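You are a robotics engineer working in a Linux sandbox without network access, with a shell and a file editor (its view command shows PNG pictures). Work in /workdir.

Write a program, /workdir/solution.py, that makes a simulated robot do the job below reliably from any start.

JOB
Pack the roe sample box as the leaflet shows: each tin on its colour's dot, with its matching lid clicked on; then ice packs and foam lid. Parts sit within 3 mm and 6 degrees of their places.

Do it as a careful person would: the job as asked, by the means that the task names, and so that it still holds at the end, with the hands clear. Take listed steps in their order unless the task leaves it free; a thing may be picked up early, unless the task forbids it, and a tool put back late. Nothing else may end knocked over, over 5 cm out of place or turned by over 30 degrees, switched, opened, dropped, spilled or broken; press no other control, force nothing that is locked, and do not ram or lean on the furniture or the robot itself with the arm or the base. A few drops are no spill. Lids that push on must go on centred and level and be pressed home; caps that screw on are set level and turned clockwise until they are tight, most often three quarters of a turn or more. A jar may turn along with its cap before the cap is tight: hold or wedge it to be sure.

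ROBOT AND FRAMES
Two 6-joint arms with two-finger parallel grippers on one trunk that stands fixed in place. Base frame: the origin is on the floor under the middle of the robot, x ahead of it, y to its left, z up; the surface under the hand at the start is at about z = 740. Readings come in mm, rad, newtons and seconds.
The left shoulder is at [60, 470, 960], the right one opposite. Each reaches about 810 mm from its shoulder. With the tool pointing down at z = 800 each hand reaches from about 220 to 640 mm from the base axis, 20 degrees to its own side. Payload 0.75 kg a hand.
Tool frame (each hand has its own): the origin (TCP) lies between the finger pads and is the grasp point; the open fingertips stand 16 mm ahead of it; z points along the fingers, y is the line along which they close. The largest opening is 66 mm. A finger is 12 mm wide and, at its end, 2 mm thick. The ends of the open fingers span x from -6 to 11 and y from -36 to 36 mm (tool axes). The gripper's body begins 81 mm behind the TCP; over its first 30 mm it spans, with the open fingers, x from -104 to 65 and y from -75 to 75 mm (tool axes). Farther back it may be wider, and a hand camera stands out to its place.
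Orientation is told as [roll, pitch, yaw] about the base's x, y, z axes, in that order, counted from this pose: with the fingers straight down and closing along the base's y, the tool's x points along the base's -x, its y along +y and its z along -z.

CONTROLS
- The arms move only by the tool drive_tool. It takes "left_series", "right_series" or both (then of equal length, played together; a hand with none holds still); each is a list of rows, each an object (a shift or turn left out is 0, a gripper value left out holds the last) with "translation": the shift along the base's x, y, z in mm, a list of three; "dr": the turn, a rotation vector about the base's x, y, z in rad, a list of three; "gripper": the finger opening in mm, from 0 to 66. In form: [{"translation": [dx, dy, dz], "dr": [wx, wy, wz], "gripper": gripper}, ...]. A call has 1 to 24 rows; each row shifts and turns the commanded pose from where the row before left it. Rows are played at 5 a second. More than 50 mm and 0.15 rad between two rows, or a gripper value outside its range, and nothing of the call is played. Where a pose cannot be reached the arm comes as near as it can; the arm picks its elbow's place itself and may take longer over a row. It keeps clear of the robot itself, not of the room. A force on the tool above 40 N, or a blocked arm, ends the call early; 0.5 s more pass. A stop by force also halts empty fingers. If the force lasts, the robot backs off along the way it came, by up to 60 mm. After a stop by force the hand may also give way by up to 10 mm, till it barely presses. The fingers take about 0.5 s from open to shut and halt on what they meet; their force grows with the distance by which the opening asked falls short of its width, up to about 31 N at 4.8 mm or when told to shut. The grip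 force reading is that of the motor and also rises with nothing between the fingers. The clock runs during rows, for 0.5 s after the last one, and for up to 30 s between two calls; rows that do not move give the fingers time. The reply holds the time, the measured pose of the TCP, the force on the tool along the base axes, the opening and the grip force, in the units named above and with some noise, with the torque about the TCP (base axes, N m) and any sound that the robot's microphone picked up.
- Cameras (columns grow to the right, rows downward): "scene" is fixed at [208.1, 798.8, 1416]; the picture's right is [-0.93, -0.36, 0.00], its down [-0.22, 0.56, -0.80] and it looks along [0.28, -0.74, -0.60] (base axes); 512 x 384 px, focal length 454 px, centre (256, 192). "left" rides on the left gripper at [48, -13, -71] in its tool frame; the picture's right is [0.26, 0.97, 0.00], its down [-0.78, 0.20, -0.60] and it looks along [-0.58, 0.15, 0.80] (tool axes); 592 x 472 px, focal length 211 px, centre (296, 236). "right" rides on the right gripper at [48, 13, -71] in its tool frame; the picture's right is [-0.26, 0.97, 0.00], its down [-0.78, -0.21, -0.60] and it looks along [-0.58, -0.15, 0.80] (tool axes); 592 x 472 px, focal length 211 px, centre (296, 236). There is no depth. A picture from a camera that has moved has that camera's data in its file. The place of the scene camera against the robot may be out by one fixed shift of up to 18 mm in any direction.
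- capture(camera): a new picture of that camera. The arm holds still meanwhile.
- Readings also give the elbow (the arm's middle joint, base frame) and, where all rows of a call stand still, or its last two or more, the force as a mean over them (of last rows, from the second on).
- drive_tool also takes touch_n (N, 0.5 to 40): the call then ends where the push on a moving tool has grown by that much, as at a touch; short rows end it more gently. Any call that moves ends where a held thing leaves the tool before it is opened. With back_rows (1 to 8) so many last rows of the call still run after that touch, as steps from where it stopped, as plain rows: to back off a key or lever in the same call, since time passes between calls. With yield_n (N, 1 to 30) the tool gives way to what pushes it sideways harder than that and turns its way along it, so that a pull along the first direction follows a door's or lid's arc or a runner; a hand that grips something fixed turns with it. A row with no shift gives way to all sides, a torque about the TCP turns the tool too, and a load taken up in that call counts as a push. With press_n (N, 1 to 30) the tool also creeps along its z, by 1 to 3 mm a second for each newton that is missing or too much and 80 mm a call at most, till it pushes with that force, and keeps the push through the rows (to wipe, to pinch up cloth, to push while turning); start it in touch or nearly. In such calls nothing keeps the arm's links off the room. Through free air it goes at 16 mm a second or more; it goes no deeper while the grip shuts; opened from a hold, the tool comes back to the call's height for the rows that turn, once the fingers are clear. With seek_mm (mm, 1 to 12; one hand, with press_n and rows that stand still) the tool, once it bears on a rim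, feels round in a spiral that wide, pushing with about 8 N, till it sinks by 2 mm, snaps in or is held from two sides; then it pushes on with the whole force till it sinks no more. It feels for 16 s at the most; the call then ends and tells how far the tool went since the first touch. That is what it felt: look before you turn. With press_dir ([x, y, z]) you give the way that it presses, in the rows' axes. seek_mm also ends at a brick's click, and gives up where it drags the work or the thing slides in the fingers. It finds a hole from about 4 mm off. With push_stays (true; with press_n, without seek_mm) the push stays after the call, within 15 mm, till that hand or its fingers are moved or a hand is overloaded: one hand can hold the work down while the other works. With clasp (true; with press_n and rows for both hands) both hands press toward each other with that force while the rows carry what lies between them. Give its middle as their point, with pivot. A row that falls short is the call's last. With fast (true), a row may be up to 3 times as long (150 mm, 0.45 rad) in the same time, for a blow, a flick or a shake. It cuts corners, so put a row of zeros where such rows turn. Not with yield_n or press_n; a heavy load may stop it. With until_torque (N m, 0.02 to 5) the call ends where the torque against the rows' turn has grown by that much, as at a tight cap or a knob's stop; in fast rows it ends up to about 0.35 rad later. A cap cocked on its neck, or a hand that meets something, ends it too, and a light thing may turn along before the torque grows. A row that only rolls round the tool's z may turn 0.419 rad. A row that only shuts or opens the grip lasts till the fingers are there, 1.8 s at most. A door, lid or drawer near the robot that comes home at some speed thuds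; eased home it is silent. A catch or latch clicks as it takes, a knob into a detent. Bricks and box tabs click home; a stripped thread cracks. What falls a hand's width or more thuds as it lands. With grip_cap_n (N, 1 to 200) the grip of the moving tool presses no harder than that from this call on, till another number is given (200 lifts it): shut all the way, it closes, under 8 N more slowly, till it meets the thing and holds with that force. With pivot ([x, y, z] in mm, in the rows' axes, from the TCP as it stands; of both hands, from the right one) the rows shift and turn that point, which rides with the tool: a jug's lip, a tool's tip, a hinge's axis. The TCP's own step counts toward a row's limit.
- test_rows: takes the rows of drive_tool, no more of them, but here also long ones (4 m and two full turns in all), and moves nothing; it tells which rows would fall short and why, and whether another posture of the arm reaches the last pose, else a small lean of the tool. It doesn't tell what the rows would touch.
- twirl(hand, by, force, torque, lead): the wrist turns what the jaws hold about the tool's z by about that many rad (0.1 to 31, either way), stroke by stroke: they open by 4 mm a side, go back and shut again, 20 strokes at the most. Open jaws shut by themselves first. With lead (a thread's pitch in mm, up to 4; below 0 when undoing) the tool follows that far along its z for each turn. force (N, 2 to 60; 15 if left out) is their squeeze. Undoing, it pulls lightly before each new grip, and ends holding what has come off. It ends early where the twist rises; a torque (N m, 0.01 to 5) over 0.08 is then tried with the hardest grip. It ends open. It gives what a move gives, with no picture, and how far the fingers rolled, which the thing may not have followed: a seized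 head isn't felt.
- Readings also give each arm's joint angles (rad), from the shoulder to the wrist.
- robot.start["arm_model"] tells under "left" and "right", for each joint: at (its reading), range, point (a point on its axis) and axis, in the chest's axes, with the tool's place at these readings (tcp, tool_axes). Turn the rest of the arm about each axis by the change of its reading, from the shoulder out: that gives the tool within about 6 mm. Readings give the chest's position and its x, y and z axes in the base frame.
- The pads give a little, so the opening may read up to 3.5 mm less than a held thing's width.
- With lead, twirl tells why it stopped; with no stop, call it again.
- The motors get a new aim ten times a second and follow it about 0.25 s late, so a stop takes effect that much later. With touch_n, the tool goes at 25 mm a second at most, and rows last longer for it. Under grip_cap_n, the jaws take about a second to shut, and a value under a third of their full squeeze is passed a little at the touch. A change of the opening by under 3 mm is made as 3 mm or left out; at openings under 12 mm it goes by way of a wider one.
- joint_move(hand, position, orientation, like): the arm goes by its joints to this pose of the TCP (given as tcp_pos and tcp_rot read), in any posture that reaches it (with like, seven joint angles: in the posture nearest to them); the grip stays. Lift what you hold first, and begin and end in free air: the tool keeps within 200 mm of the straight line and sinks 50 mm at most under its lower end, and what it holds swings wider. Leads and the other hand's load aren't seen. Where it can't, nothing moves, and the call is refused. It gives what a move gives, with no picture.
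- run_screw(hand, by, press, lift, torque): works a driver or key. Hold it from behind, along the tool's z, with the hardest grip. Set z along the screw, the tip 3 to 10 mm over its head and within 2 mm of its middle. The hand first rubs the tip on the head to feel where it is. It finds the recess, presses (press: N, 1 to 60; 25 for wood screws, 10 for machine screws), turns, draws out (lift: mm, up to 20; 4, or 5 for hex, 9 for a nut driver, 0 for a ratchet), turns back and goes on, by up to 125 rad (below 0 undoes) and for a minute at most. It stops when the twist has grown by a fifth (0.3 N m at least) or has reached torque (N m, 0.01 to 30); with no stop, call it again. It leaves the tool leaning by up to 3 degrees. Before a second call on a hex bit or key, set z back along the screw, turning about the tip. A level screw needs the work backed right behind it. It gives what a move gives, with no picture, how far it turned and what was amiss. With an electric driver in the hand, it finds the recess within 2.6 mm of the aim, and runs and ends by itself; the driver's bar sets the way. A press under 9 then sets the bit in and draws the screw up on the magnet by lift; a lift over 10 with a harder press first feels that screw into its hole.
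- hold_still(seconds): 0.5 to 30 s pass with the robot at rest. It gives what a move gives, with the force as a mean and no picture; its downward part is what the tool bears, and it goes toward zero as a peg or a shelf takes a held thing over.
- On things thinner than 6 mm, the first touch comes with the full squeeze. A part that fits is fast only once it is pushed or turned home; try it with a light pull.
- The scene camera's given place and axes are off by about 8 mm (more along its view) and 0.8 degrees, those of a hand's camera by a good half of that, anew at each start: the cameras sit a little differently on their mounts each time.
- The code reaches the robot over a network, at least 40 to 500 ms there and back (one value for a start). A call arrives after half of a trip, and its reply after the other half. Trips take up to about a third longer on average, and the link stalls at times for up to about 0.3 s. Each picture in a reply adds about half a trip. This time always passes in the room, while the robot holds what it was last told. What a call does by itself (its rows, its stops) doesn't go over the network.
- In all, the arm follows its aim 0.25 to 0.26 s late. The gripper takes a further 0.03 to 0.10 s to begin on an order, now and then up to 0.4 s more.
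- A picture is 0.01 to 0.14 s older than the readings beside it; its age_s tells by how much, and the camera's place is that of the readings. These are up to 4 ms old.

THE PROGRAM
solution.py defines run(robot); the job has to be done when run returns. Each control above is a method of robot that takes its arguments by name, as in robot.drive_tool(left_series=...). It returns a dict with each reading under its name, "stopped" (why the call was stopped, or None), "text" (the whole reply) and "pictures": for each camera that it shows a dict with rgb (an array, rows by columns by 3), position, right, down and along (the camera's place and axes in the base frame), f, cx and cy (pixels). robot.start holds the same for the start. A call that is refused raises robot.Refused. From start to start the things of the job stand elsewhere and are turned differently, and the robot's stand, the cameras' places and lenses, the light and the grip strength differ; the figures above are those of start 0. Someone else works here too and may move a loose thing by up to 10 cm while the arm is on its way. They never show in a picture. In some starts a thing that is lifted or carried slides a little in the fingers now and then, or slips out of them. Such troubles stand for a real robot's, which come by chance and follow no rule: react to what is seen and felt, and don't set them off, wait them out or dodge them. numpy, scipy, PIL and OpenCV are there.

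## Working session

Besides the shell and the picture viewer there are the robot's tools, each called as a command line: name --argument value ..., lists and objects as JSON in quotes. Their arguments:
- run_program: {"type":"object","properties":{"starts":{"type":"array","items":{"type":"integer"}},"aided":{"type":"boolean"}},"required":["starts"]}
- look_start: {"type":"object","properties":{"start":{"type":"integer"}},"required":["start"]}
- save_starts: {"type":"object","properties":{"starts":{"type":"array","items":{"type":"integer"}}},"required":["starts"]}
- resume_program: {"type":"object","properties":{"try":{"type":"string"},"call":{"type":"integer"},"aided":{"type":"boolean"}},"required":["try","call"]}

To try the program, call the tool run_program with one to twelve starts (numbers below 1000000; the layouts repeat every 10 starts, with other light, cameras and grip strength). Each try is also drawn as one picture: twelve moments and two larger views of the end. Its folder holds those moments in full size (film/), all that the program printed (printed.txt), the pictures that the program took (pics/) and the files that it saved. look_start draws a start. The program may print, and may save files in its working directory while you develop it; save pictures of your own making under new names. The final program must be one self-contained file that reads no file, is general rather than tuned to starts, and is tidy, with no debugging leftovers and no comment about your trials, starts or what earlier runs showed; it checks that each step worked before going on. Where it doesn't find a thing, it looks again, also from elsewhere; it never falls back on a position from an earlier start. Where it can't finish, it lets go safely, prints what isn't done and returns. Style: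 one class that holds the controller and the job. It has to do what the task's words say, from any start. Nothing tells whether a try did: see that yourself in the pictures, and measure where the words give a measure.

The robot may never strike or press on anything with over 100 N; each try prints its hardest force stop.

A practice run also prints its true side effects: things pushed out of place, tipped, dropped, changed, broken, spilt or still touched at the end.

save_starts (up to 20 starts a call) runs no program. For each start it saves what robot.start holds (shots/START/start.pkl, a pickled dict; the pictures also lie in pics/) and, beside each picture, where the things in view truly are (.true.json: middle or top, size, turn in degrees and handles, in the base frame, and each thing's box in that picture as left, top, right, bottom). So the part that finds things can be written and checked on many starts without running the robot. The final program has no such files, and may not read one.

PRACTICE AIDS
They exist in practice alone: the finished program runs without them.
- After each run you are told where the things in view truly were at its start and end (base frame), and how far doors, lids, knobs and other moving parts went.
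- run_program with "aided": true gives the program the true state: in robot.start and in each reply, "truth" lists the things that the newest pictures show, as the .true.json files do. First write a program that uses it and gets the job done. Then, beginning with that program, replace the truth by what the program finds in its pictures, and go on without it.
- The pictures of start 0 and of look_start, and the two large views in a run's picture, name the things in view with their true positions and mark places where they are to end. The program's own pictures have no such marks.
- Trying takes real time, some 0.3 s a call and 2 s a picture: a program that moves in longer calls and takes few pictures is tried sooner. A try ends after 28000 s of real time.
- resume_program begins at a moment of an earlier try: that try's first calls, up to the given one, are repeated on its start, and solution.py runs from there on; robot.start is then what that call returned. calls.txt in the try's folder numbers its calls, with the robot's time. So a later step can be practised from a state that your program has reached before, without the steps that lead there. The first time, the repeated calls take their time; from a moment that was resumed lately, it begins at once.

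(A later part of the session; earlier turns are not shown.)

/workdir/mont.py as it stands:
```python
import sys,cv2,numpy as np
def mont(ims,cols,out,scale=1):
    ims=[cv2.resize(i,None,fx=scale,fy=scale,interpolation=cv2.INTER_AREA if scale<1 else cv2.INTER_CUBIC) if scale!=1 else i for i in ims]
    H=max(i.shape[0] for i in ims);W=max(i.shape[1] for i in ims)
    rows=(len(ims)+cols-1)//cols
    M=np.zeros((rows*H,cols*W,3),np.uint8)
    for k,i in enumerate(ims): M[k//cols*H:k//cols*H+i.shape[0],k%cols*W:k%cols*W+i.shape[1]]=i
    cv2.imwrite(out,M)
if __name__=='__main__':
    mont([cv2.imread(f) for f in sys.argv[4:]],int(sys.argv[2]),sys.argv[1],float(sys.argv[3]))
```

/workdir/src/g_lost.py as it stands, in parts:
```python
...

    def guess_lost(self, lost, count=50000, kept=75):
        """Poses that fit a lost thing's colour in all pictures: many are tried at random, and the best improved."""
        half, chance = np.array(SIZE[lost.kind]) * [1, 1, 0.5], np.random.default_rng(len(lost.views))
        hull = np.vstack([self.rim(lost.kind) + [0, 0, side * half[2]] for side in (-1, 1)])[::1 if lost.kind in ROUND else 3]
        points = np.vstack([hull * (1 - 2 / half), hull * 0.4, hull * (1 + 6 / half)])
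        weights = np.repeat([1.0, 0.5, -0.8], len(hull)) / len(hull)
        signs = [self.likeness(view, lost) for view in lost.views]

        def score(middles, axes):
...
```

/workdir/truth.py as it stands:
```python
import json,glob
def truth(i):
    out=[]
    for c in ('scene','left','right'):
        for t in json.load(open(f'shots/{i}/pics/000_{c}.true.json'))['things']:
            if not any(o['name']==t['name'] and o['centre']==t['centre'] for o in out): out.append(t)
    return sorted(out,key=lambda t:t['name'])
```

```bash
cd /workdir && cat src/d_plan.py src/e_survey.py
```

```text
    # ------------------------------------------------------------------ planning

    @staticmethod
    def gripper_points(opening):
        """Points on the outside of the gripper, in the tool's frame."""
        points = []
        for back in (0, 6, 12, 18, 26, 40, 56, 72):
            inner, outer, thick = np.minimum([4.8 + 0.35 * back, 4.8 + 0.21 * back, 2.4 + 0.4 * back], [25, 20, 28])
            for side in (-1, 1):
                points += [(x * inner, side * (opening / 2 + 0.1 * back), TIP - back) for x in (-1, 1)]
                points += [(x * outer, side * (opening / 2 + thick), TIP - back) for x in (-1, 0, 1)]
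        points += [(x, y, z) for x in (-25, 25) for y in range(-75, 76, 15) for z in (-72, -110)]
        points += [(x, y, z) for x, z in ((42, -68), (60, -68), (65, -88), (65, -111)) for y in (-24, -8, 8, 24)]
        points += [(x, y, z) for x, z in ((-60, -81), (-85, -81), (-104, -90), (-115, -115)) for y in (-24, 0, 24)]
        return np.array(points + [(x, y, -170) for x in (-35, 35) for y in (-35, 35)], float)

    @staticmethod
    def rim(kind):
        """Points round a thing's underside."""
        a, b, _ = SIZE[kind]
        edges = [ring(0, 0, 0, a, 12)] if kind in ROUND else [line(*corners(a, b, 0)[[k - 1, k]], 9) for k in range(4)]
        return np.vstack(edges)[:, :3]

    def solids(self, things):
        """The plinth, the box and some things as upright solids: (pose, half length, half width, height, corner radius)."""
        box, (a, b, height) = self.box_pose(), SIZE["box"]
        solids = [PLINTH, (box, a, b, BOX_DECK, 0)]
        for side in (-1, 1):
            solids.append((box @ pose([side * (a - BOX_WALL / 2), 0, 0]), BOX_WALL / 2, b, height, 0))
            solids.append((box @ pose([0, side * (b - BOX_WALL / 2), 0]), a, BOX_WALL / 2, height, 0))
        for kind, place in things:
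            solids.append((place, *SIZE[kind], SIZE[kind][0] if kind in ROUND else 0))
            if kind == "cover":
                solids.append((place, *HANDLE, 0))
        return solids

    def obstacles(self, without=None):
        return self.solids(self.known(without))

    def cells(self, points):
        """The cells of the grid under some points, as an index."""
        return tuple(np.clip(((points[:, :2] - self.grid[0, 0, :2]) / CELL).astype(int), 0, np.array(self.bare.shape) - 1).T)

    def clearance(self, points, solids):
        """How far each point is from the nearest solid or the leaflet; 25 at the most."""
        sheet = self.leaflet[self.cells(points)]
        gaps = np.where(sheet > 0, np.minimum((points[:, 2] - TABLE - sheet) / LEAFLET_SLOPE, 25), 25)
        for place, a, b, height, radius in solids:
            near = (points[:, 2] < place[2, 3] + height + 25) & (abs(points[:, :2] - place[:2, 3]) < np.hypot(a, b) + 25).all(1)
            local = (points[near] - place[:3, 3]) @ place[:3, :3]
            over = abs(local[:, :2]) - [a - radius, b - radius]
            aside = np.linalg.norm(np.maximum(over, 0), axis=1) + np.minimum(over.max(1), 0) - radius
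            above = local[:, 2] - height
            gap = np.hypot(np.maximum(aside, 0), np.maximum(above, 0)) + np.minimum(np.maximum(aside, above), 0)
            gaps[near] = np.minimum(gaps[near], gap)
        return gaps

    def strain(self, hand, tools):
        """How hard each of some poses is for the arm; infinite where it is out of reach."""
        joints = self.joints_for(hand, tools)
        margin = np.minimum(joints - JOINT_LOW, JOINT_HIGH - joints).min(-1)
        stretch = np.maximum(1.3 - joints[..., 2], 0)
        cost = 0.06 / (np.maximum(margin, 0) + 0.04) + 0.2 * (joints[..., 3] ** 2 + joints[..., 5] ** 2) + 6 * stretch ** 2
        return np.where(margin > 0, cost, np.inf)

    def rate(self, hand, places, holds, opening, solids):
        """Cost of the tool's pose for each place of a thing (rows) and each hold on it (columns)."""
        tools = (places[:, None] @ holds[None]).reshape(-1, 4, 4)
        cost = np.maximum(self.strain(hand, tools), self.strain(hand, raised(tools, 85)))
        able = np.isfinite(cost)
        if able.any():
            points = self.gripper_points(opening) @ np.swapaxes(tools[able, :3, :3], 1, 2) + tools[able, None, :3, 3]
            gaps = self.clearance(points.reshape(-1, 3), solids).reshape(points.shape[:2]).min(1)
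            free = (gaps > 0) & (points[..., 2].min(1) > TABLE)
            cost[able] += np.where(free, 10 / (np.maximum(gaps, 0) + 2), np.inf)
        return cost.reshape(len(places), len(holds))

    @staticmethod
    def alike(kind, place, free=False):
        """The poses in which a thing looks the same, or with free, those of any heading."""
        count = 24 if kind in ROUND or free else 2
        return np.array([place @ pose(rotation=turn("z", 2 * np.pi * k / count)) for k in range(count)])

    @staticmethod
    def holds(kind):
        """Ways to take a thing: the tool's poses on it before and after the grip has aligned it, and their costs."""
        tilts = np.radians(np.arange(0 if kind in ROUND else -45, 51, 5))
        slides = (0, -20, 20, -40, 40) if kind == "pack" else (0, -15, 15) if kind == "cover" else (0,)
        sides = np.radians((0, -8, 8, -16, 16) if kind == "pack" else (0,))
        ways = [(tilt, slide, side) for tilt in tilts for slide in slides for side in sides]
        ways += [(np.radians(tilt), slide, 0) for tilt, slide in OVERTURNED if kind in ROUND]
        before = [pointing([slide, 0, GRASP[kind][0]], 0, tilt, side) for tilt, slide, side in ways]
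        after = [pointing([slide, 0, GRASP[kind][0]], 0, tilt) for tilt, slide, _ in ways]
        return np.array(before), np.array(after), np.array([2 * t ** 2 + abs(s) / 12 + 40 * abs(a) for t, s, a in ways])

    def due(self):
        """The open steps of the first kind that isn't all in; among them the order is free."""
        left = [step for step in self.steps if not step.done]
        return [step for step in left if step.kind == left[0].kind]

    def rate_seat(self, hand, step, holds):
        """The poses in which a thing can take its seat, and the cost of each of them with each hold."""
        places = self.alike(step.kind, self.box_pose() @ step.seat)
        return places, self.rate(hand, places, holds, step.opening, self.obstacles())

    def seating(self, colour):
        """For each hand, the cost of seating a thing of the kind that is due with each hold."""
        steps = [step for step in self.due() if step.colour == colour]
        after = self.holds(steps[0].kind)[1]
        return {hand: np.min([self.rate_seat(hand, step, after)[1].min(0) for step in steps], 0) for hand in HANDS}

    def choose_grasp(self, kind, place, solids, seating, opening=None):
        """The best way to take a thing. For a change of grip on the way, a hold that leans a little reaches widest."""
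        (before, after, costs), opening = self.holds(kind), opening or GRASP[kind][2]
        relay = RELAY_COST + 20 * (np.arccos(np.clip(-after[:, 2, 2], -1, 1)) - 0.35) ** 2
        places, best = self.alike(kind, place), Record(cost=np.inf, hand=None, direct=False)
        for hand in HANDS:
            total = self.rate(hand, places, before, opening, solids) + costs + np.minimum(seating[hand], relay)
            total += 40 * abs(places[:, 2, 1:2])
            which, way = np.unravel_index(total.argmin(), total.shape)
            if total[which, way] < best.cost:
                best = Record(cost=total[which, way], hand=hand, place=places[which], hold=before[way],
                              opening=opening, draw=0, direct=seating[hand][way] < relay[way])
        return best

    def choose_draw(self, kind, place, solids, seating):
        """The best way to draw a thing with a fingertip to where it can be taken."""
        leans = np.radians(np.mgrid[-40:41:20, 15:61:5, -30:31:10].reshape(3, -1).T)
        best = Record(cost=np.inf)
        for start in self.alike(kind, place):
            tip = carry(start, DRAW[kind])
            holds = {hand: inverse(start) @ np.array([pointing(tip, self.bearing(hand, tip) + twist, tilt, side)
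                                                      for twist, tilt, side in leans]) for hand in HANDS}
            costs = {hand: 0 for hand in HANDS}
            for length in range(0, 220, 20):
                end = start @ pose([-length, 0, 0])
                costs = {hand: np.maximum(costs[hand], self.rate(hand, end[None], holds[hand], 0, solids)[0]) for hand in HANDS}
                hand = min(HANDS, key=lambda one: costs[one].min())
                cost, rim = costs[hand].min() + length / 20, carry(end, self.rim(kind))
                if cost >= best.cost or self.clearance(rim, solids).min() < 6 or not self.table[self.cells(rim)].all():
                    break
                cost += self.choose_grasp(kind, end, solids, seating).cost
                if cost < best.cost:
                    best = Record(cost=cost, hand=hand, place=start, hold=holds[hand][costs[hand].argmin()], opening=0, draw=length)
        return best

    def free_spots(self, kind):
        """Points on the bare table, and how much room each leaves round a thing."""
        bare = cv2.morphologyEx(self.bare.astype(np.uint8), cv2.MORPH_CLOSE, np.ones((5, 5)))
        room = CELL * cv2.distanceTransform(bare & self.table, cv2.DIST_L2, 3)[::8, ::8].ravel()
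        points = self.grid[::8, ::8].reshape(-1, 3) + [0, 0, TABLE]
        grown = [(place, a + 50, b + 50, height, radius + 50) for place, a, b, height, radius in self.obstacles()]
        room = np.minimum(room, self.clearance(points, grown) + 50) - SIZE[kind][1]
        return points[room > 18], room[room > 18]

    def choose_spot(self):
        """A free spot on the table for the held thing, from which it can best go on to its seat; else where it came from."""
        held, solids, seating = self.held, self.obstacles(), self.seating(self.held.colour)
        (points, room), (_, after, hold_costs) = self.free_spots(held.kind), self.holds(held.kind)
        if not len(points):
            return held.origin

        def ease(hand, holds):
            facing = np.array([pose(point, turn("z", self.bearing(hand, point))) for point in points])
            tools = (facing[:, None] @ holds).reshape(-1, 4, 4)
            return np.maximum(self.strain(hand, tools), self.strain(hand, raised(tools, 85))).reshape(len(points), -1)

        promise = ease(held.hand, self.alike(held.kind, np.eye(4)) @ inverse(held.pose)).min(1) + 60 / room
        onward = {hand: hold_costs + np.minimum(seating[hand], RELAY_COST * (1 + (hand == held.hand))) for hand in HANDS}
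        promise += np.min([(ease(hand, after) + onward[hand]).min(1) for hand in HANDS], 0)
        best, tried, rim = (np.inf, held.origin), 0, self.rim(held.kind)
        for point in points[np.argsort(promise)[:100]]:
            places = self.alike(held.kind, pose(point), free=True)
            costs = self.rate(held.hand, places, inverse(held.pose)[None], GRASP[held.kind][2], solids)[:, 0]
            costs += [20 / gap if gap > 12 else np.inf for gap in (self.clearance(carry(p, rim), solids).min() for p in places)]
            for which in np.argsort(costs)[:1 if held.kind in ROUND else 8]:
                if costs[which] < best[0]:
                    grasp = self.choose_grasp(held.kind, places[which], solids, seating)
                    onward = grasp.cost if grasp.direct or grasp.hand != held.hand else min(grasp.cost + RELAY_COST, 100)
                    best = min(best, (costs[which] + onward, places[which]), key=lambda one: one[0])
                    tried += 1
            if tried > 24 and best[0] < RELAY_COST or tried > 100:
                break
        return best[1]

    def viewpoint(self, hand, target, height, twist=0.0):
        """A pose from which the hand's camera has a point in its clear field, as steeply as it can; or None."""
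        for tilt in np.radians(np.arange(0, 56, 5)):
            bearing = self.bearing(hand, target) + twist
            tool = pointing([0, 0, 0], bearing, tilt)
            ray = (tool @ self.mount[hand])[:3, :3] @ [0, -0.6, 1]
            tool[:3, 3] = target + ray * height / ray[2] - tool[:3, :3] @ self.mount[hand][:3, 3]
            gaps = self.clearance(carry(tool, self.gripper_points(WIDE)), self.obstacles())
            if self.strain(hand, tool) < 2.5 and gaps.min() > 20:
                return tool
        return None

    # ------------------------------------------------------------------ looking round

    def sweep(self, hand, shift):
        """Pictures of the table on two arcs round a shoulder, the camera's wide way along the arm."""
        inward, views = (1 if hand == "right" else -1), []
        for radius, twist, bearings in ((430, 1.4, np.linspace(-15, 72, 7)), (545, -1.4, np.linspace(70, -12, 8))):
            for bearing in inward * np.radians(bearings + 6 * shift):
                tip = self.shoulder[hand] + (radius - 25 * abs(shift)) * turn("z", bearing)[:, 0]
                self.travel(hand, pointing([*tip[:2], TABLE + 215], bearing + inward * twist * (-1 if shift else 1), 0))
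                views.append(self.capture(hand))
        return views

    def find_box(self, views):
        """Find the box, and calibrate both arms by it. Gives the further pictures taken."""
        for view in views:
            self.aim_view(view)
            view.score, view.box = self.spot_box(view)
        best = max(views, key=lambda view: view.score)
        if best.score < 1.2:
            raise RuntimeError("the box was not found")
        self.box_found, closer = best.box, []
        for hand in sorted(HANDS, key=lambda one: one != best.hand):
            for height, twist in ((250, 0.0), (210, 0.45), (190, -0.45)):
                tool = self.viewpoint(hand, carry(self.box_pose(), [0, 0, BOX_DECK]), height, twist)
                if tool is not None:
                    self.travel(hand, tool)
                    closer.append(self.look(hand))
                    closer[-1].score, closer[-1].box = self.spot_box(closer[-1])
        votes, calibrated = {pocket: Counter() for pocket in POCKETS}, set()
        for view in sorted(views + closer, key=lambda view: -view.score):
            self.aim_view(view)
            view.score, box = self.spot_box(view)
            clear = view.score > 1.2 and distance(box, self.box_pose()) < 60
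            if (clear or view.hand in calibrated) and self.sight_box(view, box if clear else None):
                calibrated.add(view.hand)
                for pocket in POCKETS:
                    dot = self.box_pose() @ pose([*pocket, BOX_FLOOR])
                    if view.score > 2.5 and view.camera[2, 3] - dot[2, 3] > 1.2 * distance(view.camera, dot):
                        votes[pocket][self.colour_of(view, "dot", dot, self.cover_up(view))] += 1
        self.dots = {pocket: max(COLOURS, key=votes[pocket].__getitem__) for pocket in POCKETS}
        if Counter(self.dots.values()) != Counter(COLOURS * 2):
            raise RuntimeError("the dots could not be read")
        return closer

    def survey(self, shift):
        """Look over the whole table; the first time, also calibrate cameras and arms, and list the steps."""
        views = []
        if not self.steps:
            self.start_calibration()
        for hand in HANDS:
            if self.opening[hand] < WIDE - 1:
                self.grip(hand, WIDE)
            mine = self.sweep(hand, shift)
            if not self.steps and not self.calibrate_camera(hand, mine):
                raise RuntimeError(f"the {hand} camera could not be calibrated")
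            views += mine
        if not self.steps:
            views += self.find_box(views)
        self.bare[:] = self.pale[:] = False
        for view in views:
            self.aim_view(view)
            self.take_stock(view)
        self.spot_cover(views)
        self.table = self.spot_table(views)
        self.steps = self.steps or self.list_steps()

    def list_steps(self):
        """What goes where, in the leaflet's order."""
        seats = [(kind, self.dots[pocket], pose([*pocket, SEAT[kind][0]])) for kind in ROUND for pocket in POCKETS]
        seats += [("pack", None, pose([x, 0, SEAT["pack"][0]], turn("z", np.pi / 2))) for x in SLOTS]
        seats += [("cover", None, pose([0, 0, SEAT["cover"][0]]))]
        return [Record(kind=kind, colour=colour, seat=seat, gate=SEAT[kind][1], opening=GRASP[kind][1] + SEAT[kind][2],
                       found=None, presses=0, done=False) for kind, colour, seat in seats]
```

```bash
cd /workdir && cat src/f_job.py; cat dev.py slip.py x4.py x7.py q6.py q7.py
```

```text
    # ------------------------------------------------------------------ taking and placing

    def look_round(self, point, height=250):
        """Pictures of what is round a point, from four sides."""
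        hand = min(HANDS, key=lambda one: abs(np.linalg.norm(point[:2] - self.shoulder[one][:2]) - 450))
        axes, views = turn("z", self.bearing(hand, point)), []
        for out, aside, twist in ((0, -60, -1.1), (-70, 0, 0), (50, 0, 0), (0, 60, 1.1)):
            tool = self.viewpoint(hand, np.r_[point[:2], TABLE] + axes @ [out, aside, 0], height, twist)
            if tool is not None:
                self.travel(hand, tool)
                if self.opening[hand] < WIDE - 1:
                    self.grip(hand, WIDE)
                views.append(self.look(hand))
                self.prepare(views[-1])
        return views

    def choose_thing(self):
        """Of the things that are due, the one that is easiest to pack, and how to take it. While there is none, look again."""
        due = self.due()
        for shift in (None, 1.0, -1.0):
            if shift:
                self.survey(shift)
            seating = {colour: self.seating(colour) for colour in {step.colour for step in due}}
            for choose in (self.choose_grasp, self.choose_draw):
                ways = [(choose(thing.kind, thing.pose, self.obstacles(thing), seating[thing.colour]), thing)
                        for thing in self.things if thing.kind == due[0].kind and thing.colour in seating]
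                if any(grasp.cost < np.inf for grasp, _ in ways):
                    return min(ways, key=lambda way: way[0].cost)
        raise LookupError("none was found within reach")

    def approach(self, grasp, thing, sight):
        """Bring the open fingers down to just above a thing, sighting it again on the way."""
        hand, thing.pose = grasp.hand, grasp.place
        self.travel(hand, raised(thing.pose @ grasp.hold, 75))
        self.grip(hand, WIDE)
        for search, height in ((12, 45), (5, 22), (4, None)):
            thing.pose = sight(self.look(hand), thing, search)
            if np.isinf(self.rate(hand, thing.pose[None], grasp.hold[None], grasp.opening, self.obstacles(thing))):
                raise RuntimeError("something is in the way")
            if height == 22 and grasp.opening < WIDE:
                self.grip(hand, grasp.opening)
            if height and self.glide(hand, raised(thing.pose @ grasp.hold, height), stride=8, rest=1):
                raise RuntimeError("the fingers met something")

    def sight_again(self, view, thing, search):
        """See a thing on the table again. If it has been moved, bring the list up to date."""
        place, kind, colour = thing.pose, thing.kind, thing.colour
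        self.take_stock(view)
        fit = self.sight_thing(view, kind, place, search)
        if fit.sound and (fit.kind, fit.colour) == (kind, colour):
            return upright(self.learn(view, fit), TABLE)
        self.forget(thing)
        if fit.sound:
            self.enter(view, fit)
        else:
            for other in self.look_round(place[:3, 3]):
                self.take_stock(other)
        raise RuntimeError("it was not where it had been seen")

    def pick(self):
        """Take the next thing from the table, or draw it to where it can be taken."""
        grasp, thing = self.choose_thing()
        if thing.kind == "cover":
            self.inspect(grasp.hand, grasp.hold)
        self.approach(grasp, thing, self.sight_again)
        if grasp.draw:
            self.draw(grasp.hand, thing, grasp.hold, grasp.draw)
        else:
            thing.origin = thing.pose
            self.take(grasp.hand, thing, grasp.hold, grasp.opening)
            self.forget(thing)
            self.bare |= self.footprint(thing.kind, thing.pose, 4)

    def draw(self, hand, thing, hold, length):
        """Bear on a thing with the closed fingertips from just above it, and draw it along the table."""
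        tool = thing.pose @ hold
        if not self.lower(hand, raised(pose(carry(thing.pose, DRAW[thing.kind]) - self.fingertip(tool)) @ tool, 2)):
            raise RuntimeError("the fingers did not get onto it")
        bear, count = {"press_n": 4, "press_dir": [0, 0, -1]}, int(length / 8)
        self.play(hand, [{}] * 6, **bear)
        self.play(hand, [{"translation": (-thing.pose[:3, 0] * length / count).tolist()}] * count + [{}], **bear)
        self.glide(hand, raised(self.tool(hand), 60), stride=8, rest=1)
        thing.pose, thing.weight = thing.pose @ pose([-length, 0, 0]), 0.01
        for view in self.look_round(thing.pose[:3, 3]):
            self.take_stock(view)

    def take(self, hand, thing, hold, opening):
        """Go down round a thing from just above it, and shut the fingers on it."""
        if not self.lower(hand, thing.pose @ hold):
            raise RuntimeError("the fingers did not get round it")
        self.grip(hand, 0, grip_cap_n=SQUEEZE[thing.kind])
        if not -4 < self.opening[hand] - GRASP[thing.kind][1] < 1:
            self.grip(hand, opening)
            raise RuntimeError("the grip missed")
        sits = inverse(self.tool(hand)) @ thing.pose
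        pitch = np.arctan2(sits[0, 2], -sits[2, 2])
        self.held = Record(hand=hand, kind=thing.kind, colour=thing.colour, origin=thing.origin, tries=0,
                           pose=pose(sits[:3, 3] * [1, 0, 1], turn("y", -pitch) @ TOOL_DOWN[:3, :3]))

    def carrying(self):
        """The true pose of the held thing."""
        return self.tool(self.held.hand) @ self.held.pose

    def sink(self, goal):
        """Lower the held thing to a pose; gives how far above it something stopped it."""
        self.creep(self.held.hand, between(self.carrying(), goal)[:3])
        return self.carrying()[2, 3] - goal[2, 3]

    def let_go(self, opening):
        """Open the fingers and draw them off upward. Gives the pose in which the thing was left."""
        hand, place = self.held.hand, self.carrying()
        self.grip(hand, opening)
        self.held = None
        self.glide(hand, raised(self.tool(hand), 45), stride=8, rest=1)
        return place

    def set_down(self):
        """Stand the held thing on the table, where it can be taken in a better way."""
        if self.held.pose[2, 2] > -0.3:
            return self.turn_over()
        held, place = self.held, self.choose_spot()
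        self.travel(held.hand, raised(place @ inverse(held.pose), 70))
        view = self.look(held.hand)
        self.sight_held(view)
        self.take_stock(view)
        if self.clearance(carry(place, self.rim(held.kind)), self.obstacles()).min() < 5:
            raise RuntimeError("something is in the way")
        self.glide(held.hand, raised(place @ inverse(held.pose), 12), stride=8, rest=1)
        if not any(self.sink(raised(place, height)) > 3 for height in (4, -1, -5, -9, -13)):
            self.bare &= ~self.footprint(held.kind, place, 40)
            raise RuntimeError("the table was not felt")
        self.stand(held, self.let_go(GRASP[held.kind][2]))

    def align(self):
        """Measure the held thing against the box, in one picture."""
        view = self.look(self.held.hand)
        if not self.sight_held(view):
            raise RuntimeError("it does not show in the fingers")
        return self.sight_box(view)

    def insert(self, step, seat):
        """Lower the held thing into its seat, given in the box's frame. Gives whether it went in.

        The way down is a slope on which no joint turns back, so that friction doesn't spoil the last small steps.
        """
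        hand, place = self.held.hand, self.box_pose() @ seat
        axes = turn("z", self.bearing(hand, place[:3, 3]))
        wrist, forearm = self.links(hand, self.joints_for(hand, place @ inverse(self.held.pose)))[4]
        by_shoulder, by_elbow = (-arm[2] / np.hypot(*arm[:2]) for arm in (wrist - self.shoulder[hand], forearm[:, 0]))
        side = np.copysign(0.3, axes[:, 1] @ (self.box_pose() - place)[:3, 3])
        slope = axes @ [min(0.7 * by_shoulder + 0.3 * by_elbow, 0.3), side, 0]

        def level(height):
            return pose(slope * max(height - 1, 0) + [0, 0, step.gate + height]) @ self.box_pose() @ seat

        self.travel(hand, level(48) @ inverse(self.held.pose))
        self.align()
        self.glide(hand, level(29) @ inverse(self.held.pose), stride=6, rest=1)
        self.align()
        for _ in range(3):
            askew = between(self.carrying(), level(0))[3:]
            if np.hypot(*askew[:2]) < 0.025 and (step.kind in ROUND or abs(askew[2]) < 0.005):
                break
            self.glide(hand, level(29) @ inverse(self.held.pose), stride=6, rest=1)
            self.align()
        for height in (22, 16, 11):
            self.sink(level(height))
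        self.align()
        for height in (7, 4, 1):
            self.sink(level(height))
        self.align()
        self.loosen_box()
        if not any(self.sink(level(-7)) < 3.5 for _ in range(2)):
            self.play(hand, [{}] * 3, press_n=6, seek_mm=4, press_dir=[0, 0, -1])
        if self.carrying()[2, 3] > level(-3.5)[2, 3]:
            return False
        return any(self.sink(raised(upright(self.carrying(), level(0)[2, 3]), -step.gate - 0.5)) < 3.5 for _ in range(3))

    def press(self, hand, step):
        """Press a lid home with the closed fingertips, straight down on its middle; gently if it has clicked already."""
        self.grip(hand, 0)
        tool, top = self.tool(hand), carry(self.box_pose() @ step.seat, [0, 0, SIZE["lid"][2] + 1])
        goal = pose(top - self.fingertip(tool)) @ tool
        self.glide(hand, raised(goal, 12), stride=8, rest=1)
        self.glide(hand, raised(goal, -2), stride=5, rest=1)
        way, pushed, snaps = self.push_direction(hand), 0.0, self.snaps
        for force in (12, 18, 23) if snaps > step.snaps else (12, 18, 23, 27, 30, 33, 36):
            more = np.clip(min(force - self.push(hand), 37 - np.linalg.norm(self.reply[hand + "_wrist_force"])), 0, 8)
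            stop = self.creep(hand, way * more)
            pushed = 0.0 if stop else pushed + more
            if stop or self.snaps > snaps:
                break
        self.creep(hand, -way * pushed)
        self.loosen_box()
        self.glide(hand, raised(goal, 35), stride=8, rest=1)
        step.presses += 1

    def check_seat(self, hand, step):
        """See how a thing that was let go has come to rest in the box. Gives whether it sits well."""
        seen = False
        for rise in (45, 70, 95):
            if np.linalg.norm(between(self.tool(hand), raised(step.release, rise))[:3]) > 15:
                self.glide(hand, raised(step.release, rise), rest=1)
            view = self.look(hand)
            self.sight_box(view)
            found = self.sight_seated(view, step)
            if found is not None:
                step.found, seen = found, True
                proud = carry(found, self.rim(step.kind))[:, 2].max() - step.seat[2, 3]
                if distance(found, step.seat) < 4.5 and proud < step.gate / 2:
                    return True
        if not seen:
            step.found = None
            self.lose(step.thing, self.box_pose() @ step.seat)
            raise RuntimeError("it does not show in its seat")
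        return False

    def put_in(self):
        """Seat the held thing and let go of it, or set it down for a new grip."""
        held, ways = self.held, []
        for step in self.due():
            if step.colour == held.colour:
                places, costs = self.rate_seat(held.hand, step, inverse(held.pose)[None])
                ways.append((costs.min(), step, places[costs.argmin()]))
        cost, step, place = min(ways, key=lambda way: way[0])
        if cost > RELAY_COST + 3 or held.tries == len(RETRY_SHIFTS):
            return self.set_down()
        seat, step.snaps = inverse(self.box_pose()) @ place @ pose([*RETRY_SHIFTS[held.tries], 0]), self.snaps
        held.tries += 1
        if not self.insert(step, seat):
            raise RuntimeError("it did not go in")
        step.thing, step.release, step.found = held, self.tool(held.hand), step.seat
        self.let_go(step.opening)

    def secure(self, step):
        """Check a thing that was let go in the box and press a lid home. What doesn't sit well is taken again.

        A lid is home when it has clicked, or when it has borne the full force many times and sits well.
        """
        thing = step.thing
        if self.check_seat(thing.hand, step):
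            if step.kind == "lid":
                self.press(thing.hand, step)
            if step.kind != "lid" or self.snaps > step.snaps or step.presses > 4:
                step.found, step.done = step.seat, True
                return
            if step.presses != 3:
                raise RuntimeError("it did not click")
        hold, left = inverse(thing.pose), step.release @ thing.pose
        place = pose(carry(self.box_pose(), step.found[:3, 3]), turn("z", heading(left)))
        self.grip(thing.hand, step.opening)
        self.glide(thing.hand, raised(place @ hold, 22), stride=8, rest=1)
        self.take(thing.hand, Record(**{**vars(thing), "pose": place}), hold, step.opening)
        step.found = None
        raise RuntimeError("it did not sit well")

    def inspect(self, hand, hold):
        """A last look into the box, from where the hand will bring the foam lid, which hides the box from it."""
        places, costs = self.rate_seat(hand, self.steps[-1], hold[None])
        if np.isfinite(costs.min()):
            for height in (70, 30):
                self.travel(hand, raised(places[costs.argmin()] @ hold, height))
                self.sight_box(self.look(hand))
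import pickle,time,copy
np.set_printoptions(suppress=True,linewidth=200,precision=2)
class Tap:
    def __init__(s,robot): s.r=robot;s.start=robot.start;s.Refused=robot.Refused;s.n=0;s.f=open('calls.pkl','wb');pickle.dump(s.start,s.f);s.last=s.start
    def __getattr__(s,name):
        def call(**k):
            rep=getattr(s.r,name)(**k);s.n+=1;s.last=rep
            slim={a:b for a,b in rep.items() if a!='pictures'};slim['pictures']={c:{a:(cv2.imencode('.png',b)[1] if a=='rgb' else b) for a,b in p.items()} for c,p in rep.get('pictures',{}).items()}
            pickle.dump((name,k,slim),s.f);s.f.flush();return rep
        return call
LOG=open('log.txt','w')
def log(*a): print(*a,file=LOG,flush=True)
def hold_pose(at,yaw,tilt):
    R=turn('z',yaw)@turn('y',-tilt)@TOOL_DOWN[:3,:3]
    return pose(np.array(at,float)-TIP*R[:,2],R)
def up(p,z): return nudge(p,np.array([0,0,z,0,0,0.]))
def save_state(p):
    import types
    pickle.dump({k:v for k,v in vars(p).items() if k not in('robot','reply') and not isinstance(v,types.FunctionType)},open('state.pkl','wb'))
def instrument(p,r):
    D=[1,1,1,57.3,57.3,57.3];stack=[]
    def wrapm(name,pre=None,post=None):
        f=getattr(p,name)
        def g(*a,**k):
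            if pre: log(r.n,name,pre(*a,**k))
            try: o=f(*a,**k)
            except Exception as e:
                if pre: log(r.n,name,'RAISED',repr(e))
                raise
            if post:
                s=post(o,*a,**k)
                if s is not None: log(r.n,' ',name,s)
            return o
        setattr(p,name,g)
    def F(h): return 'F%s op%.1f %s %s'%(np.array(p.reply[h+'_wrist_force']).round(),p.opening[h],(p.reply['stopped'] or '')[:90],' '.join(l for l in p.reply['text'].split('\n') if 'heard' in l.lower()))
    def truth_rel(kind,at):
        T=r.last.get('truth')
        if not T: return ''
        T=T['things'] if isinstance(T,dict) else T
        B=[t for t in T if 'sample' in t['name']]
        if not B: return ''
        c=np.array(B[0]['centre'][:2]+[740.]);e=at-p.box_pose()[:3,3]+[0,0,SIZE[kind][2]/2 if kind!='cover' else 22]
        C=[t for t in T if {'tin':'roe tin','lid':'tin lid','pack':'pack','cover':'box lid'}[kind] in t['name']]
        if not C: return ''
        m=min(C,key=lambda t:np.linalg.norm(t['centre']-c-e));return 'est-true %s'%(e-(m['centre']-c)).round(1)
    last={}
    FF=open('fits.pkl','wb')
    def fitpost(o,view,kind,*a,**k):
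        if kind!='fingers' and not cur.get('mute'): pickle.dump((r.n,kind,{a:getattr(view,a) for a in ('hand','camera','f','centre','opening','read')},{a:b for a,b in vars(o).items()},p.mount,p.balance),FF);FF.flush()
        if kind not in last or o.count>last[kind].count: last[kind]=o
    def q(kind):
        o=last.pop(kind,None);return '-' if o is None else '%.2f/%d'%(o.share,o.count)
    wrapm('fit',post=fitpost);wrapm('look',post=lambda o,*a:last.clear())
    cur={}
    def inspre(step,seat): cur['step']=step;return '%s %s %s'%(step.kind,step.seat[:2,3],p.held.hand)
    def alignpost(o):
        c=p.carrying();s=p.box_pose()@cur['step'].seat;h=p.held.hand;ax=turn('z',p.bearing(h,c[:3,3]))
        return '%s box %s cont %s held %s rel(rad,tan,z) %s lean %.1f yaw %.1f inhand %s %s'%(o,q('box'),q('contents'),q(p.held.kind),((c-s)[:3,3]@ax).round(1),np.degrees(lean(c)),np.degrees(wrap(heading(c)-heading(s),np.pi)),p.held.pose[:3,3].round(1),truth_rel(p.held.kind,c[:3,3]))
    wrapm('insert',inspre,lambda o,*a:o);wrapm('align',post=alignpost)
    wrapm('sink',post=lambda o,g:'%s %s'%((between(g,p.carrying())*D).round(1),F(p.held.hand)))
    wrapm('choose_thing',post=lambda o:'%s %s %s %s cost %.1f tilt %.0f'%(o[1].kind,o[1].colour,o[1].pose[:2,3].round(),o[0].hand,o[0].cost,np.degrees(np.arccos(-o[0].hold[2,2]*.999999))))
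    wrapm('pick',lambda:'',lambda o:p.held and 'held %s op %.1f'%(p.held.pose[:3,3].round(1),p.opening[p.held.hand]))
    wrapm('learn',post=lambda o,v,f:'%s %.2f/%d/%.2f sur %.1f step %s'%(f.kind,f.share,f.count,f.shown,f.surprise,(f.step*D).round(1)) if hasattr(f,'kind') else None)
    wrapm('lower',post=lambda o,h,g,**k:'%s %s %s'%(o,(between(g,p.tool(h))*D).round(1),F(h)))
    wrapm('set_down',lambda:'');wrapm('choose_spot',post=lambda o:None if o is None else o[:2,3])
    wrapm('draw',lambda h,t,ho,l:(h,l));wrapm('press',lambda h,s:cur.update(press=1) or p.snaps>s.snaps,lambda o,h,s:cur.update(press=0) or ('clicked' if p.snaps>s.snaps else 'False'))
    wrapm('creep',post=lambda o,h,*a,**k:'%s %s'%(((p.tool(h)[:3,3]-(p.box_pose()@cur['step'].seat)[:3,3])).round(1),F(h)) if cur.get('press') else None)
    wrapm('sight_seated',post=lambda o,v,s:'box %s top %s %s %s'%(q('box'),q(s.kind+' top'),None if o is None else (between(s.seat,o)*D).round(1),'' if o is None else truth_rel(s.kind,(p.box_pose()@o)[:3,3])))
    wrapm('detour',post=lambda o,h,pa:'%.0f'%max(distance(a,b) for a,b in zip(o,pa)) if max(distance(a,b) for a,b in zip(o,pa))>1 else None)
    g0=p.go_on
    def go_on(go):
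        try: g0(go)
        except RuntimeError as e: log(r.n,'recover',repr(e));raise
    p.go_on=go_on
    wrapm('look_round',lambda x,*a:x)
    def lostpre(l):
        import gzip,types
        d={k:v for k,v in vars(p).items() if k not in('robot','reply','grid','lost') and not isinstance(v,types.FunctionType)}
        V=[Record(**{**{k:x for k,x in vars(v).items() if k not in('masks','boxed')},'rgb':v.rgb.astype(np.float16)}) for v in l.views]
        pickle.dump((d,Record(**{**vars(l),'views':V}),TR[-400:]),gzip.open('lost_%d.pkl.gz'%r.n,'wb',1));cur['mute']=1;return l.kind,l.colour,len(V)
    def lostpost(o,l):
        cur['mute']=0;c=carry(o[0],[0,0,22 if l.kind=='cover' else SIZE[l.kind][2]/2]);C=[t for t in TR[-40:] if {'tin':'roe tin','lid':'tin lid','pack':'pack','cover':'box lid'}[l.kind] in t['name'] and (l.colour or '') in t['name']]
        m=min(C[::-1],key=lambda t:np.linalg.norm(t['centre']-c)) if C else None
        return 'merit %.0f at %s inbox %s lean %.0f true %s'%(o[1],c.round(),carry(inverse(p.box_pose()),c).round(),np.degrees(lean(o[0])),m and (m['centre'],m['tilt']))
    TR=[]
    def capt(o,h):
        t=r.last.get('truth') or [];TR.extend(t['things'] if isinstance(t,dict) else t)
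    wrapm('capture',post=capt);wrapm('spot_lost',lostpre,lostpost);wrapm('turn_over',lambda:'');wrapm('lose',lambda t,x:(t.kind,x[:3,3].round()))
    wrapm('approach',lambda g,t,s:'%s hold %.0f op %.0f cost %.1f'%(g.hand,np.degrees(np.arccos(-g.hold[2,2]*.999999)),g.opening,g.cost))
    wrapm('sight_fallen',post=lambda o,v,l,s:'%s %s'%(q(l.kind),(between(l.pose,o)*D).round(1)));wrapm('survey',lambda *a:a)
    wrapm('play',post=lambda o,h,*a,**k:F(h) if o or 'heard' in p.reply['text'] else None)
def snapshot(p,name):
    import types,gzip
    pickle.dump({k:v for k,v in vars(p).items() if k not in('robot','reply','grid') and not isinstance(v,types.FunctionType)},gzip.open(name+'.pkl.gz','wb',1))
def inject(p,r,chance,far=520,once=False):
    """practice only: open the fingers somewhere on the way"""
    rng=np.random.default_rng(int(abs(r.start['pictures']['scene']['position'][0])*1000)+SEED);st={'left':None,'n':0,'done':set()}
    tk=p.take
    def take(hand,thing,*a,**k):
        st['left']=None;o=tk(hand,thing,*a,**k)
        key=sum(s.done for s in p.steps)
        if rng.random()<chance[thing.kind] and not(once and key in st['done']): st['left']=rng.uniform(-30,110)
        return o
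    p.take=take
    class Slippy:
        Refused=r.Refused;start=r.start
        def __getattr__(s,n): return getattr(r,n)
        def drive_tool(s,**k):
            if p.held is None or st['left'] is None or len(k)>1: return r.drive_tool(**k)
            key,=k;rows=k[key]
            at=p.carrying()[:3,3]
            for i,row in enumerate(rows):
                at=at+row.get('translation',[0,0,0]);q=abs(carry(inverse(p.box_pose()),at)[:2])-[163,93]
                if q.max()<(80 if p.held.kind=='cover' else 25): st['left']-=np.linalg.norm(row.get('translation',[0,0,0]))
                if st['left']<0 and len(rows)>3 and i>2:
                    st['left']=None;st['done'].add(sum(s.done for s in p.steps))
                    rows=rows[:i]+[{**row,'gripper':min(66.,p.opening[p.held.hand]+14)}]+rows[i+1:i+2]
                    r.drive_tool(**{key:rows});rep=r.drive_tool(**{key:[{'gripper':0.},{}]})
                    log(r.n,'INJECT',p.held.kind,p.held.colour,'lift/row',i)
                    st['n']+=1
                    return {**rep,'stopped':'the held thing left the tool'}
            return r.drive_tool(**k)
    p.robot=Slippy();return st
SEED=0
def run(robot):
    import traceback
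    r=Tap(robot);p=Packer(r);instrument(p,r)
    try: p.work()
    except Exception as e: log(traceback.format_exc());print(r.n,repr(e))
    print(r.n,'done',sum(s.done for s in p.steps))
def run(robot):
    import traceback
    r=Tap(robot);p=Packer(r);instrument(p,r);st=inject(p,r,dict(tin=.6,lid=.6,pack=.8,cover=1),once=True)
    try: p.work()
    except Exception as e: log(traceback.format_exc());print(r.n,repr(e))
    print(r.n,'done',sum(s.done for s in p.steps),'slips',st['n'])
import gzip,os
from t5 import *
x,y=np.meshgrid(np.arange(*GRID_X,CELL),np.arange(*GRID_Y,CELL),indexing='ij');GRID=np.dstack([x,y,0*x])
NM={'tin':'roe tin','lid':'tin lid','pack':'pack','cover':'box lid'}
def mid(kind,P): return carry(P,[0,0,22 if kind=='cover' else SIZE[kind][2]/2])
def load(f):
    d,lost,TR=pickle.load(gzip.open(f));p=Packer.__new__(Packer);vars(p).update(d);p.grid=GRID;p.lost=lost
    for v in lost.views: v.rgb=v.rgb.astype(np.float32);p.prepare(v)
    K=[mid(k,P) for k,P in p.known() if k==lost.kind];C=[t for t in TR[-50:] if NM[lost.kind] in t['name'] and (lost.colour or '') in t['name'] and all(np.linalg.norm(k-t['centre'])>17 for k in K)]
    return p,lost,C[-1] if C else None
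def files(args):
    out=[]
    for a in args:
        r,_,n=a.partition(':');out+=sorted(glob.glob('/workdir/runs/%s*/lost_%s.pkl.gz'%(r,n or '*')),key=lambda f:(f.split('/')[3],int(f.split('_')[-1][:-7])))
    return out
def name(f): return f.split('/')[3]+':'+f.split('_')[-1][:-7]
def one(f):
    p,lost,t=load(f);t0=time.time();P,m=p.spot_lost(lost)[:2];c=mid(lost.kind,P)
    e=np.linalg.norm(c-t['centre']) if t else -1;a=np.degrees(lean(P))-t['tilt'] if t else 0
    return '%s %s %s v%d tilt %s d %.0f %s e %.0f a %.0f m %.0f %s %.0fs'%(name(f),lost.kind,lost.colour,len(lost.views),t and t['tilt'],np.linalg.norm(lost.pose[:2,3]-t['centre'][:2]) if t else -1,'ok' if t and e<14 and abs(a)<10 else 'WRONG',e,a,m,getattr(p,'dbg',''),time.time()-t0)
if __name__=='__main__':
    from multiprocessing import Pool
    for s in Pool(2).imap(one,files(sys.argv[1:])): print(s[4:],flush=True)
from q6 import *
ims=[]
for f in files(sys.argv[1:]):
    p,lost,t=load(f);P,m=p.spot_lost(lost)[:2];c=np.array(t['centre']) if t else mid(lost.kind,P)
    for v in sorted(lost.views,key=lambda v:np.linalg.norm(v.camera[:3,3]-c))[:4]:
        o=p.sight_free(v,lost.kind,P,2.5);u=p.project(v,c);s={'tin':45,'lid':45,'pack':90,'cover':280}[lost.kind];z=130/s;A=np.array([[z,0,130-z*u[0]],[0,z,130-z*u[1]]])
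        cr=cv2.warpAffine(np.clip(v.rgb[...,::-1],0,255).astype(np.uint8),A,(260,260),flags=cv2.INTER_CUBIC)
        if hasattr(o,'pixels') and o.count:
            for a,g in zip(o.pixels,o.good): cv2.circle(cr,tuple(((a-u)*z+130).round().astype(int).tolist()),1,(0,200,0) if g else (255,0,255),-1)
        cr[-87:,-87:]=cv2.resize(cv2.warpAffine((p.likeness(v,lost)*127+127).astype(np.uint8),A,(260,260)),(87,87))[...,None]
        cv2.putText(cr,'%s %.2f L%.0f'%(name(f)[9:],o.share,np.degrees(lean(P))),(3,14),0,.5,(255,255,0),1);ims.append(cr)
mont(ims,4,'v/a.png',1)
```

```bash
cd /workdir && export OMP_NUM_THREADS=1 && sed -i 's/count=50000/count=32000/' src/g_lost.py && cat t5.py | head -20 && ls runs | grep -E '^02[2-9]' && ls runs/023*/lost_* | wc -l && time timeout 550 python3 q6.py 023
```

```text
import pickle,sys,glob,numpy as np,build,cv2,time
exec(build.source())
from truth import truth
from mont import mont
np.set_printoptions(suppress=True,linewidth=200,precision=2)
def state(d):
    p=Packer.__new__(Packer);vars(p).update(pickle.load(open(glob.glob('/workdir/runs/%s*'%d)[0]+'/state.pkl','rb')));return p
def report(p,n):
    T=truth(n%20);tb=[t for t in T if 'sample' in t['name']][0];G=pose(tb['centre'][:2]+[740],turn('z',-np.pi/2))@inverse(p.box_pose());s='';used=[]
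    for th in p.things:
        c=(G@th.pose)[:3,3];m=min(T,key=lambda t:np.hypot(*(c[:2]-t['centre'][:2])));e=np.hypot(*(c[:2]-m['centre'][:2]))
        nm={'tin':'%s roe tin'%th.colour,'lid':'%s tin lid'%th.colour,'pack':'small ice pack','cover':'foam box lid'}[th.kind]
        if nm!=m['name'] or e>25: s+=' [BAD %s %s w%.3f near %s %.0f]'%(nm,c[:2].round(),th.weight,m['name'],e)
        else: used.append(m);s+=' %s%.0f'%(th.kind[0],e)+('/%.0f'%np.degrees(wrap(heading(G@th.pose)-np.radians(m['yaw']),np.pi)) if th.kind not in ROUND else '')
    print(n,len(p.things),s,'MISSING',[(t['name'],t['centre'][:2]) for t in T if t not in used and t is not tb])
def themap(p):
    im=np.ascontiguousarray(np.dstack([p.bare*120,p.pale*120,(p.leaflet>0)*(80+p.leaflet*.6)]).astype(np.uint8))
    for t in p.things: im[p.footprint(t.kind,t.pose)]={'tin':(0,255,255),'lid':(255,0,255),'pack':(255,255,0),'cover':(255,255,255)}[t.kind]
    im[p.footprint('box',p.box_pose())]=(200,200,200)
    return im[::-1,::-1]
022_start30
022_start31
022_start32
022_start33
022_start34
022_start37
023_start40
023_start41
023_start42
023_start43
023_start44
023_start45
48
start40:130 tin orange v4 tilt 0 d 3 ok e 4 a 2 m 322 flip 322 False 5s
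start40:234 tin yellow v4 tilt 0 d 81 WRONG e 323 a 44 m 44 flip 44 None 5s
start40:287 tin black v4 tilt 180 d 128 ok e 2 a -8 m 94 flip 94 True 4s
start40:297 tin black v8 tilt 180 d 356 WRONG e 284 a -178 m 0 flip 0 True 6s
start40:306 tin black v12 tilt 180 d 344 ok e 8 a -3 m 256 flip 256 False 7s
start41:126 tin black v3 tilt 180 d 129 WRONG e 363 a -142 m 0 flip 0 None 4s
start41:134 tin black v7 tilt 180 d 202 WRONG e 10 a -51 m -25 flip -91 False 6s
start42:124 tin orange v2 tilt 64 d 71 WRONG e 201 a 78 m 46 flip 30 None 3s
start42:128 tin orange v4 tilt 64 d 14 ok e 4 a 1 m 348 flip 189 None 5s
start42:152 tin orange v4 tilt 0 d 8 ok e 9 a 1 m 216 flip 210 True 5s
start42:201 tin black v2 tilt 0 d 70 ok e 5 a 1 m 215 flip 215 True 3s
start42:256 tin yellow v4 tilt 0 d 3 ok e 5 a 3 m 184 flip 180 False 4s
start42:349 tin yellow v4 tilt 0 d 75 ok e 6 a 3 m 102 flip 63 False 5s
start42:402 tin black v2 tilt 0 d 58 ok e 5 a 1 m 193 flip 161 False 3s
start42:480 lid orange v4 tilt 0 d 0 ok e 4 a 2 m 462  5s
start42:579 lid orange v4 tilt 0 d 76 ok e 4 a 3 m 272  4s
start42:793 pack None v4 tilt 0 d 46 ok e 3 a 0 m 169  7s
start42:849 pack None v4 tilt 90 d 77 WRONG e 17 a -55 m 32  5s
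start42:857 pack None v8 tilt 90 d 120 WRONG e 135 a -87 m 31  10s
start42:941 cover None v4 tilt 5 d 74 ok e 3 a -0 m 432  4s
start43:101 tin orange v4 tilt 0 d 84 ok e 4 a 1 m 257 flip 257 False 5s
start43:152 tin orange v4 tilt 0 d 77 ok e 4 a 1 m 333 flip 325 False 5s
start43:205 tin black v4 tilt 180 d 147 ok e 9 a -3 m 246 flip 244 False 5s
start43:229 tin black v4 tilt 90 d 37 ok e 6 a 1 m 203 flip 23 None 5s
start43:237 tin black v8 tilt 90 d 21 ok e 6 a 0 m 314 flip -139 None 6s
start43:249 tin black v4 tilt 88 d 52 ok e 4 a 1 m 367 flip 102 None 5s
start43:260 tin black v4 tilt 88 d 16 ok e 4 a 2 m 292 flip 67 None 5s
start43:271 tin black v4 tilt 88 d 16 ok e 4 a 2 m 308 flip 48 None 5s
start43:283 tin black v4 tilt 88 d 15 ok e 4 a 1 m 280 flip 82 None 5s
start43:295 tin black v4 tilt 88 d 14 ok e 4 a 1 m 256 flip 66 None 5s
start43:306 tin black v4 tilt 88 d 16 ok e 4 a 2 m 270 flip 87 None 4s
start43:318 tin black v4 tilt 88 d 15 ok e 4 a 1 m 178 flip 80 None 4s
start43:330 tin black v4 tilt 88 d 14 ok e 4 a 1 m 302 flip 82 None 4s
start43:342 tin black v4 tilt 88 d 14 ok e 4 a 2 m 262 flip 55 None 4s
start43:353 tin black v4 tilt 88 d 10 ok e 4 a 1 m 331 flip 108 None 4s
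start43:365 tin black v4 tilt 88 d 16 ok e 4 a 2 m 269 flip 79 None 4s
start43:373 tin black v8 tilt 88 d 21 ok e 4 a 1 m 271 flip 125 None 6s
start43:384 tin black v4 tilt 88 d 15 ok e 4 a 1 m 275 flip 112 None 5s
start43:396 tin black v4 tilt 88 d 15 ok e 4 a 1 m 222 flip 78 None 5s
start43:409 tin black v4 tilt 88 d 23 ok e 4 a 1 m 354 flip 153 None 4s
start43:421 tin black v4 tilt 88 d 16 ok e 4 a 1 m 256 flip 71 None 5s
start43:429 tin black v8 tilt 88 d 14 ok e 4 a 1 m 300 flip 52 None 6s
start44:105 tin yellow v4 tilt 0 d 7 ok e 9 a 5 m 175 flip 175 False 4s
start44:242 tin black v2 tilt 0 d 6 ok e 3 a 1 m 195 flip 187 False 3s
start44:369 tin black v4 tilt 0 d 63 ok e 4 a 2 m 228 flip 221 False 4s
start44:421 lid black v4 tilt 0 d 2 ok e 4 a 3 m 492  4s
start44:429 lid black v8 tilt 0 d 105 ok e 4 a 3 m 494  5s
start45:184 tin yellow v4 tilt 180 d 114 ok e 10 a -2 m 185 flip 185 False 4s
real	1m55.009s
user	3m37.105s
sys	0m9.258s
```

```bash
cd /workdir && export OMP_NUM_THREADS=1 && python3 q7.py 023_start40:234 023_start41:126 023_start41:134 023_start42:124
```

```text
(no output)
```

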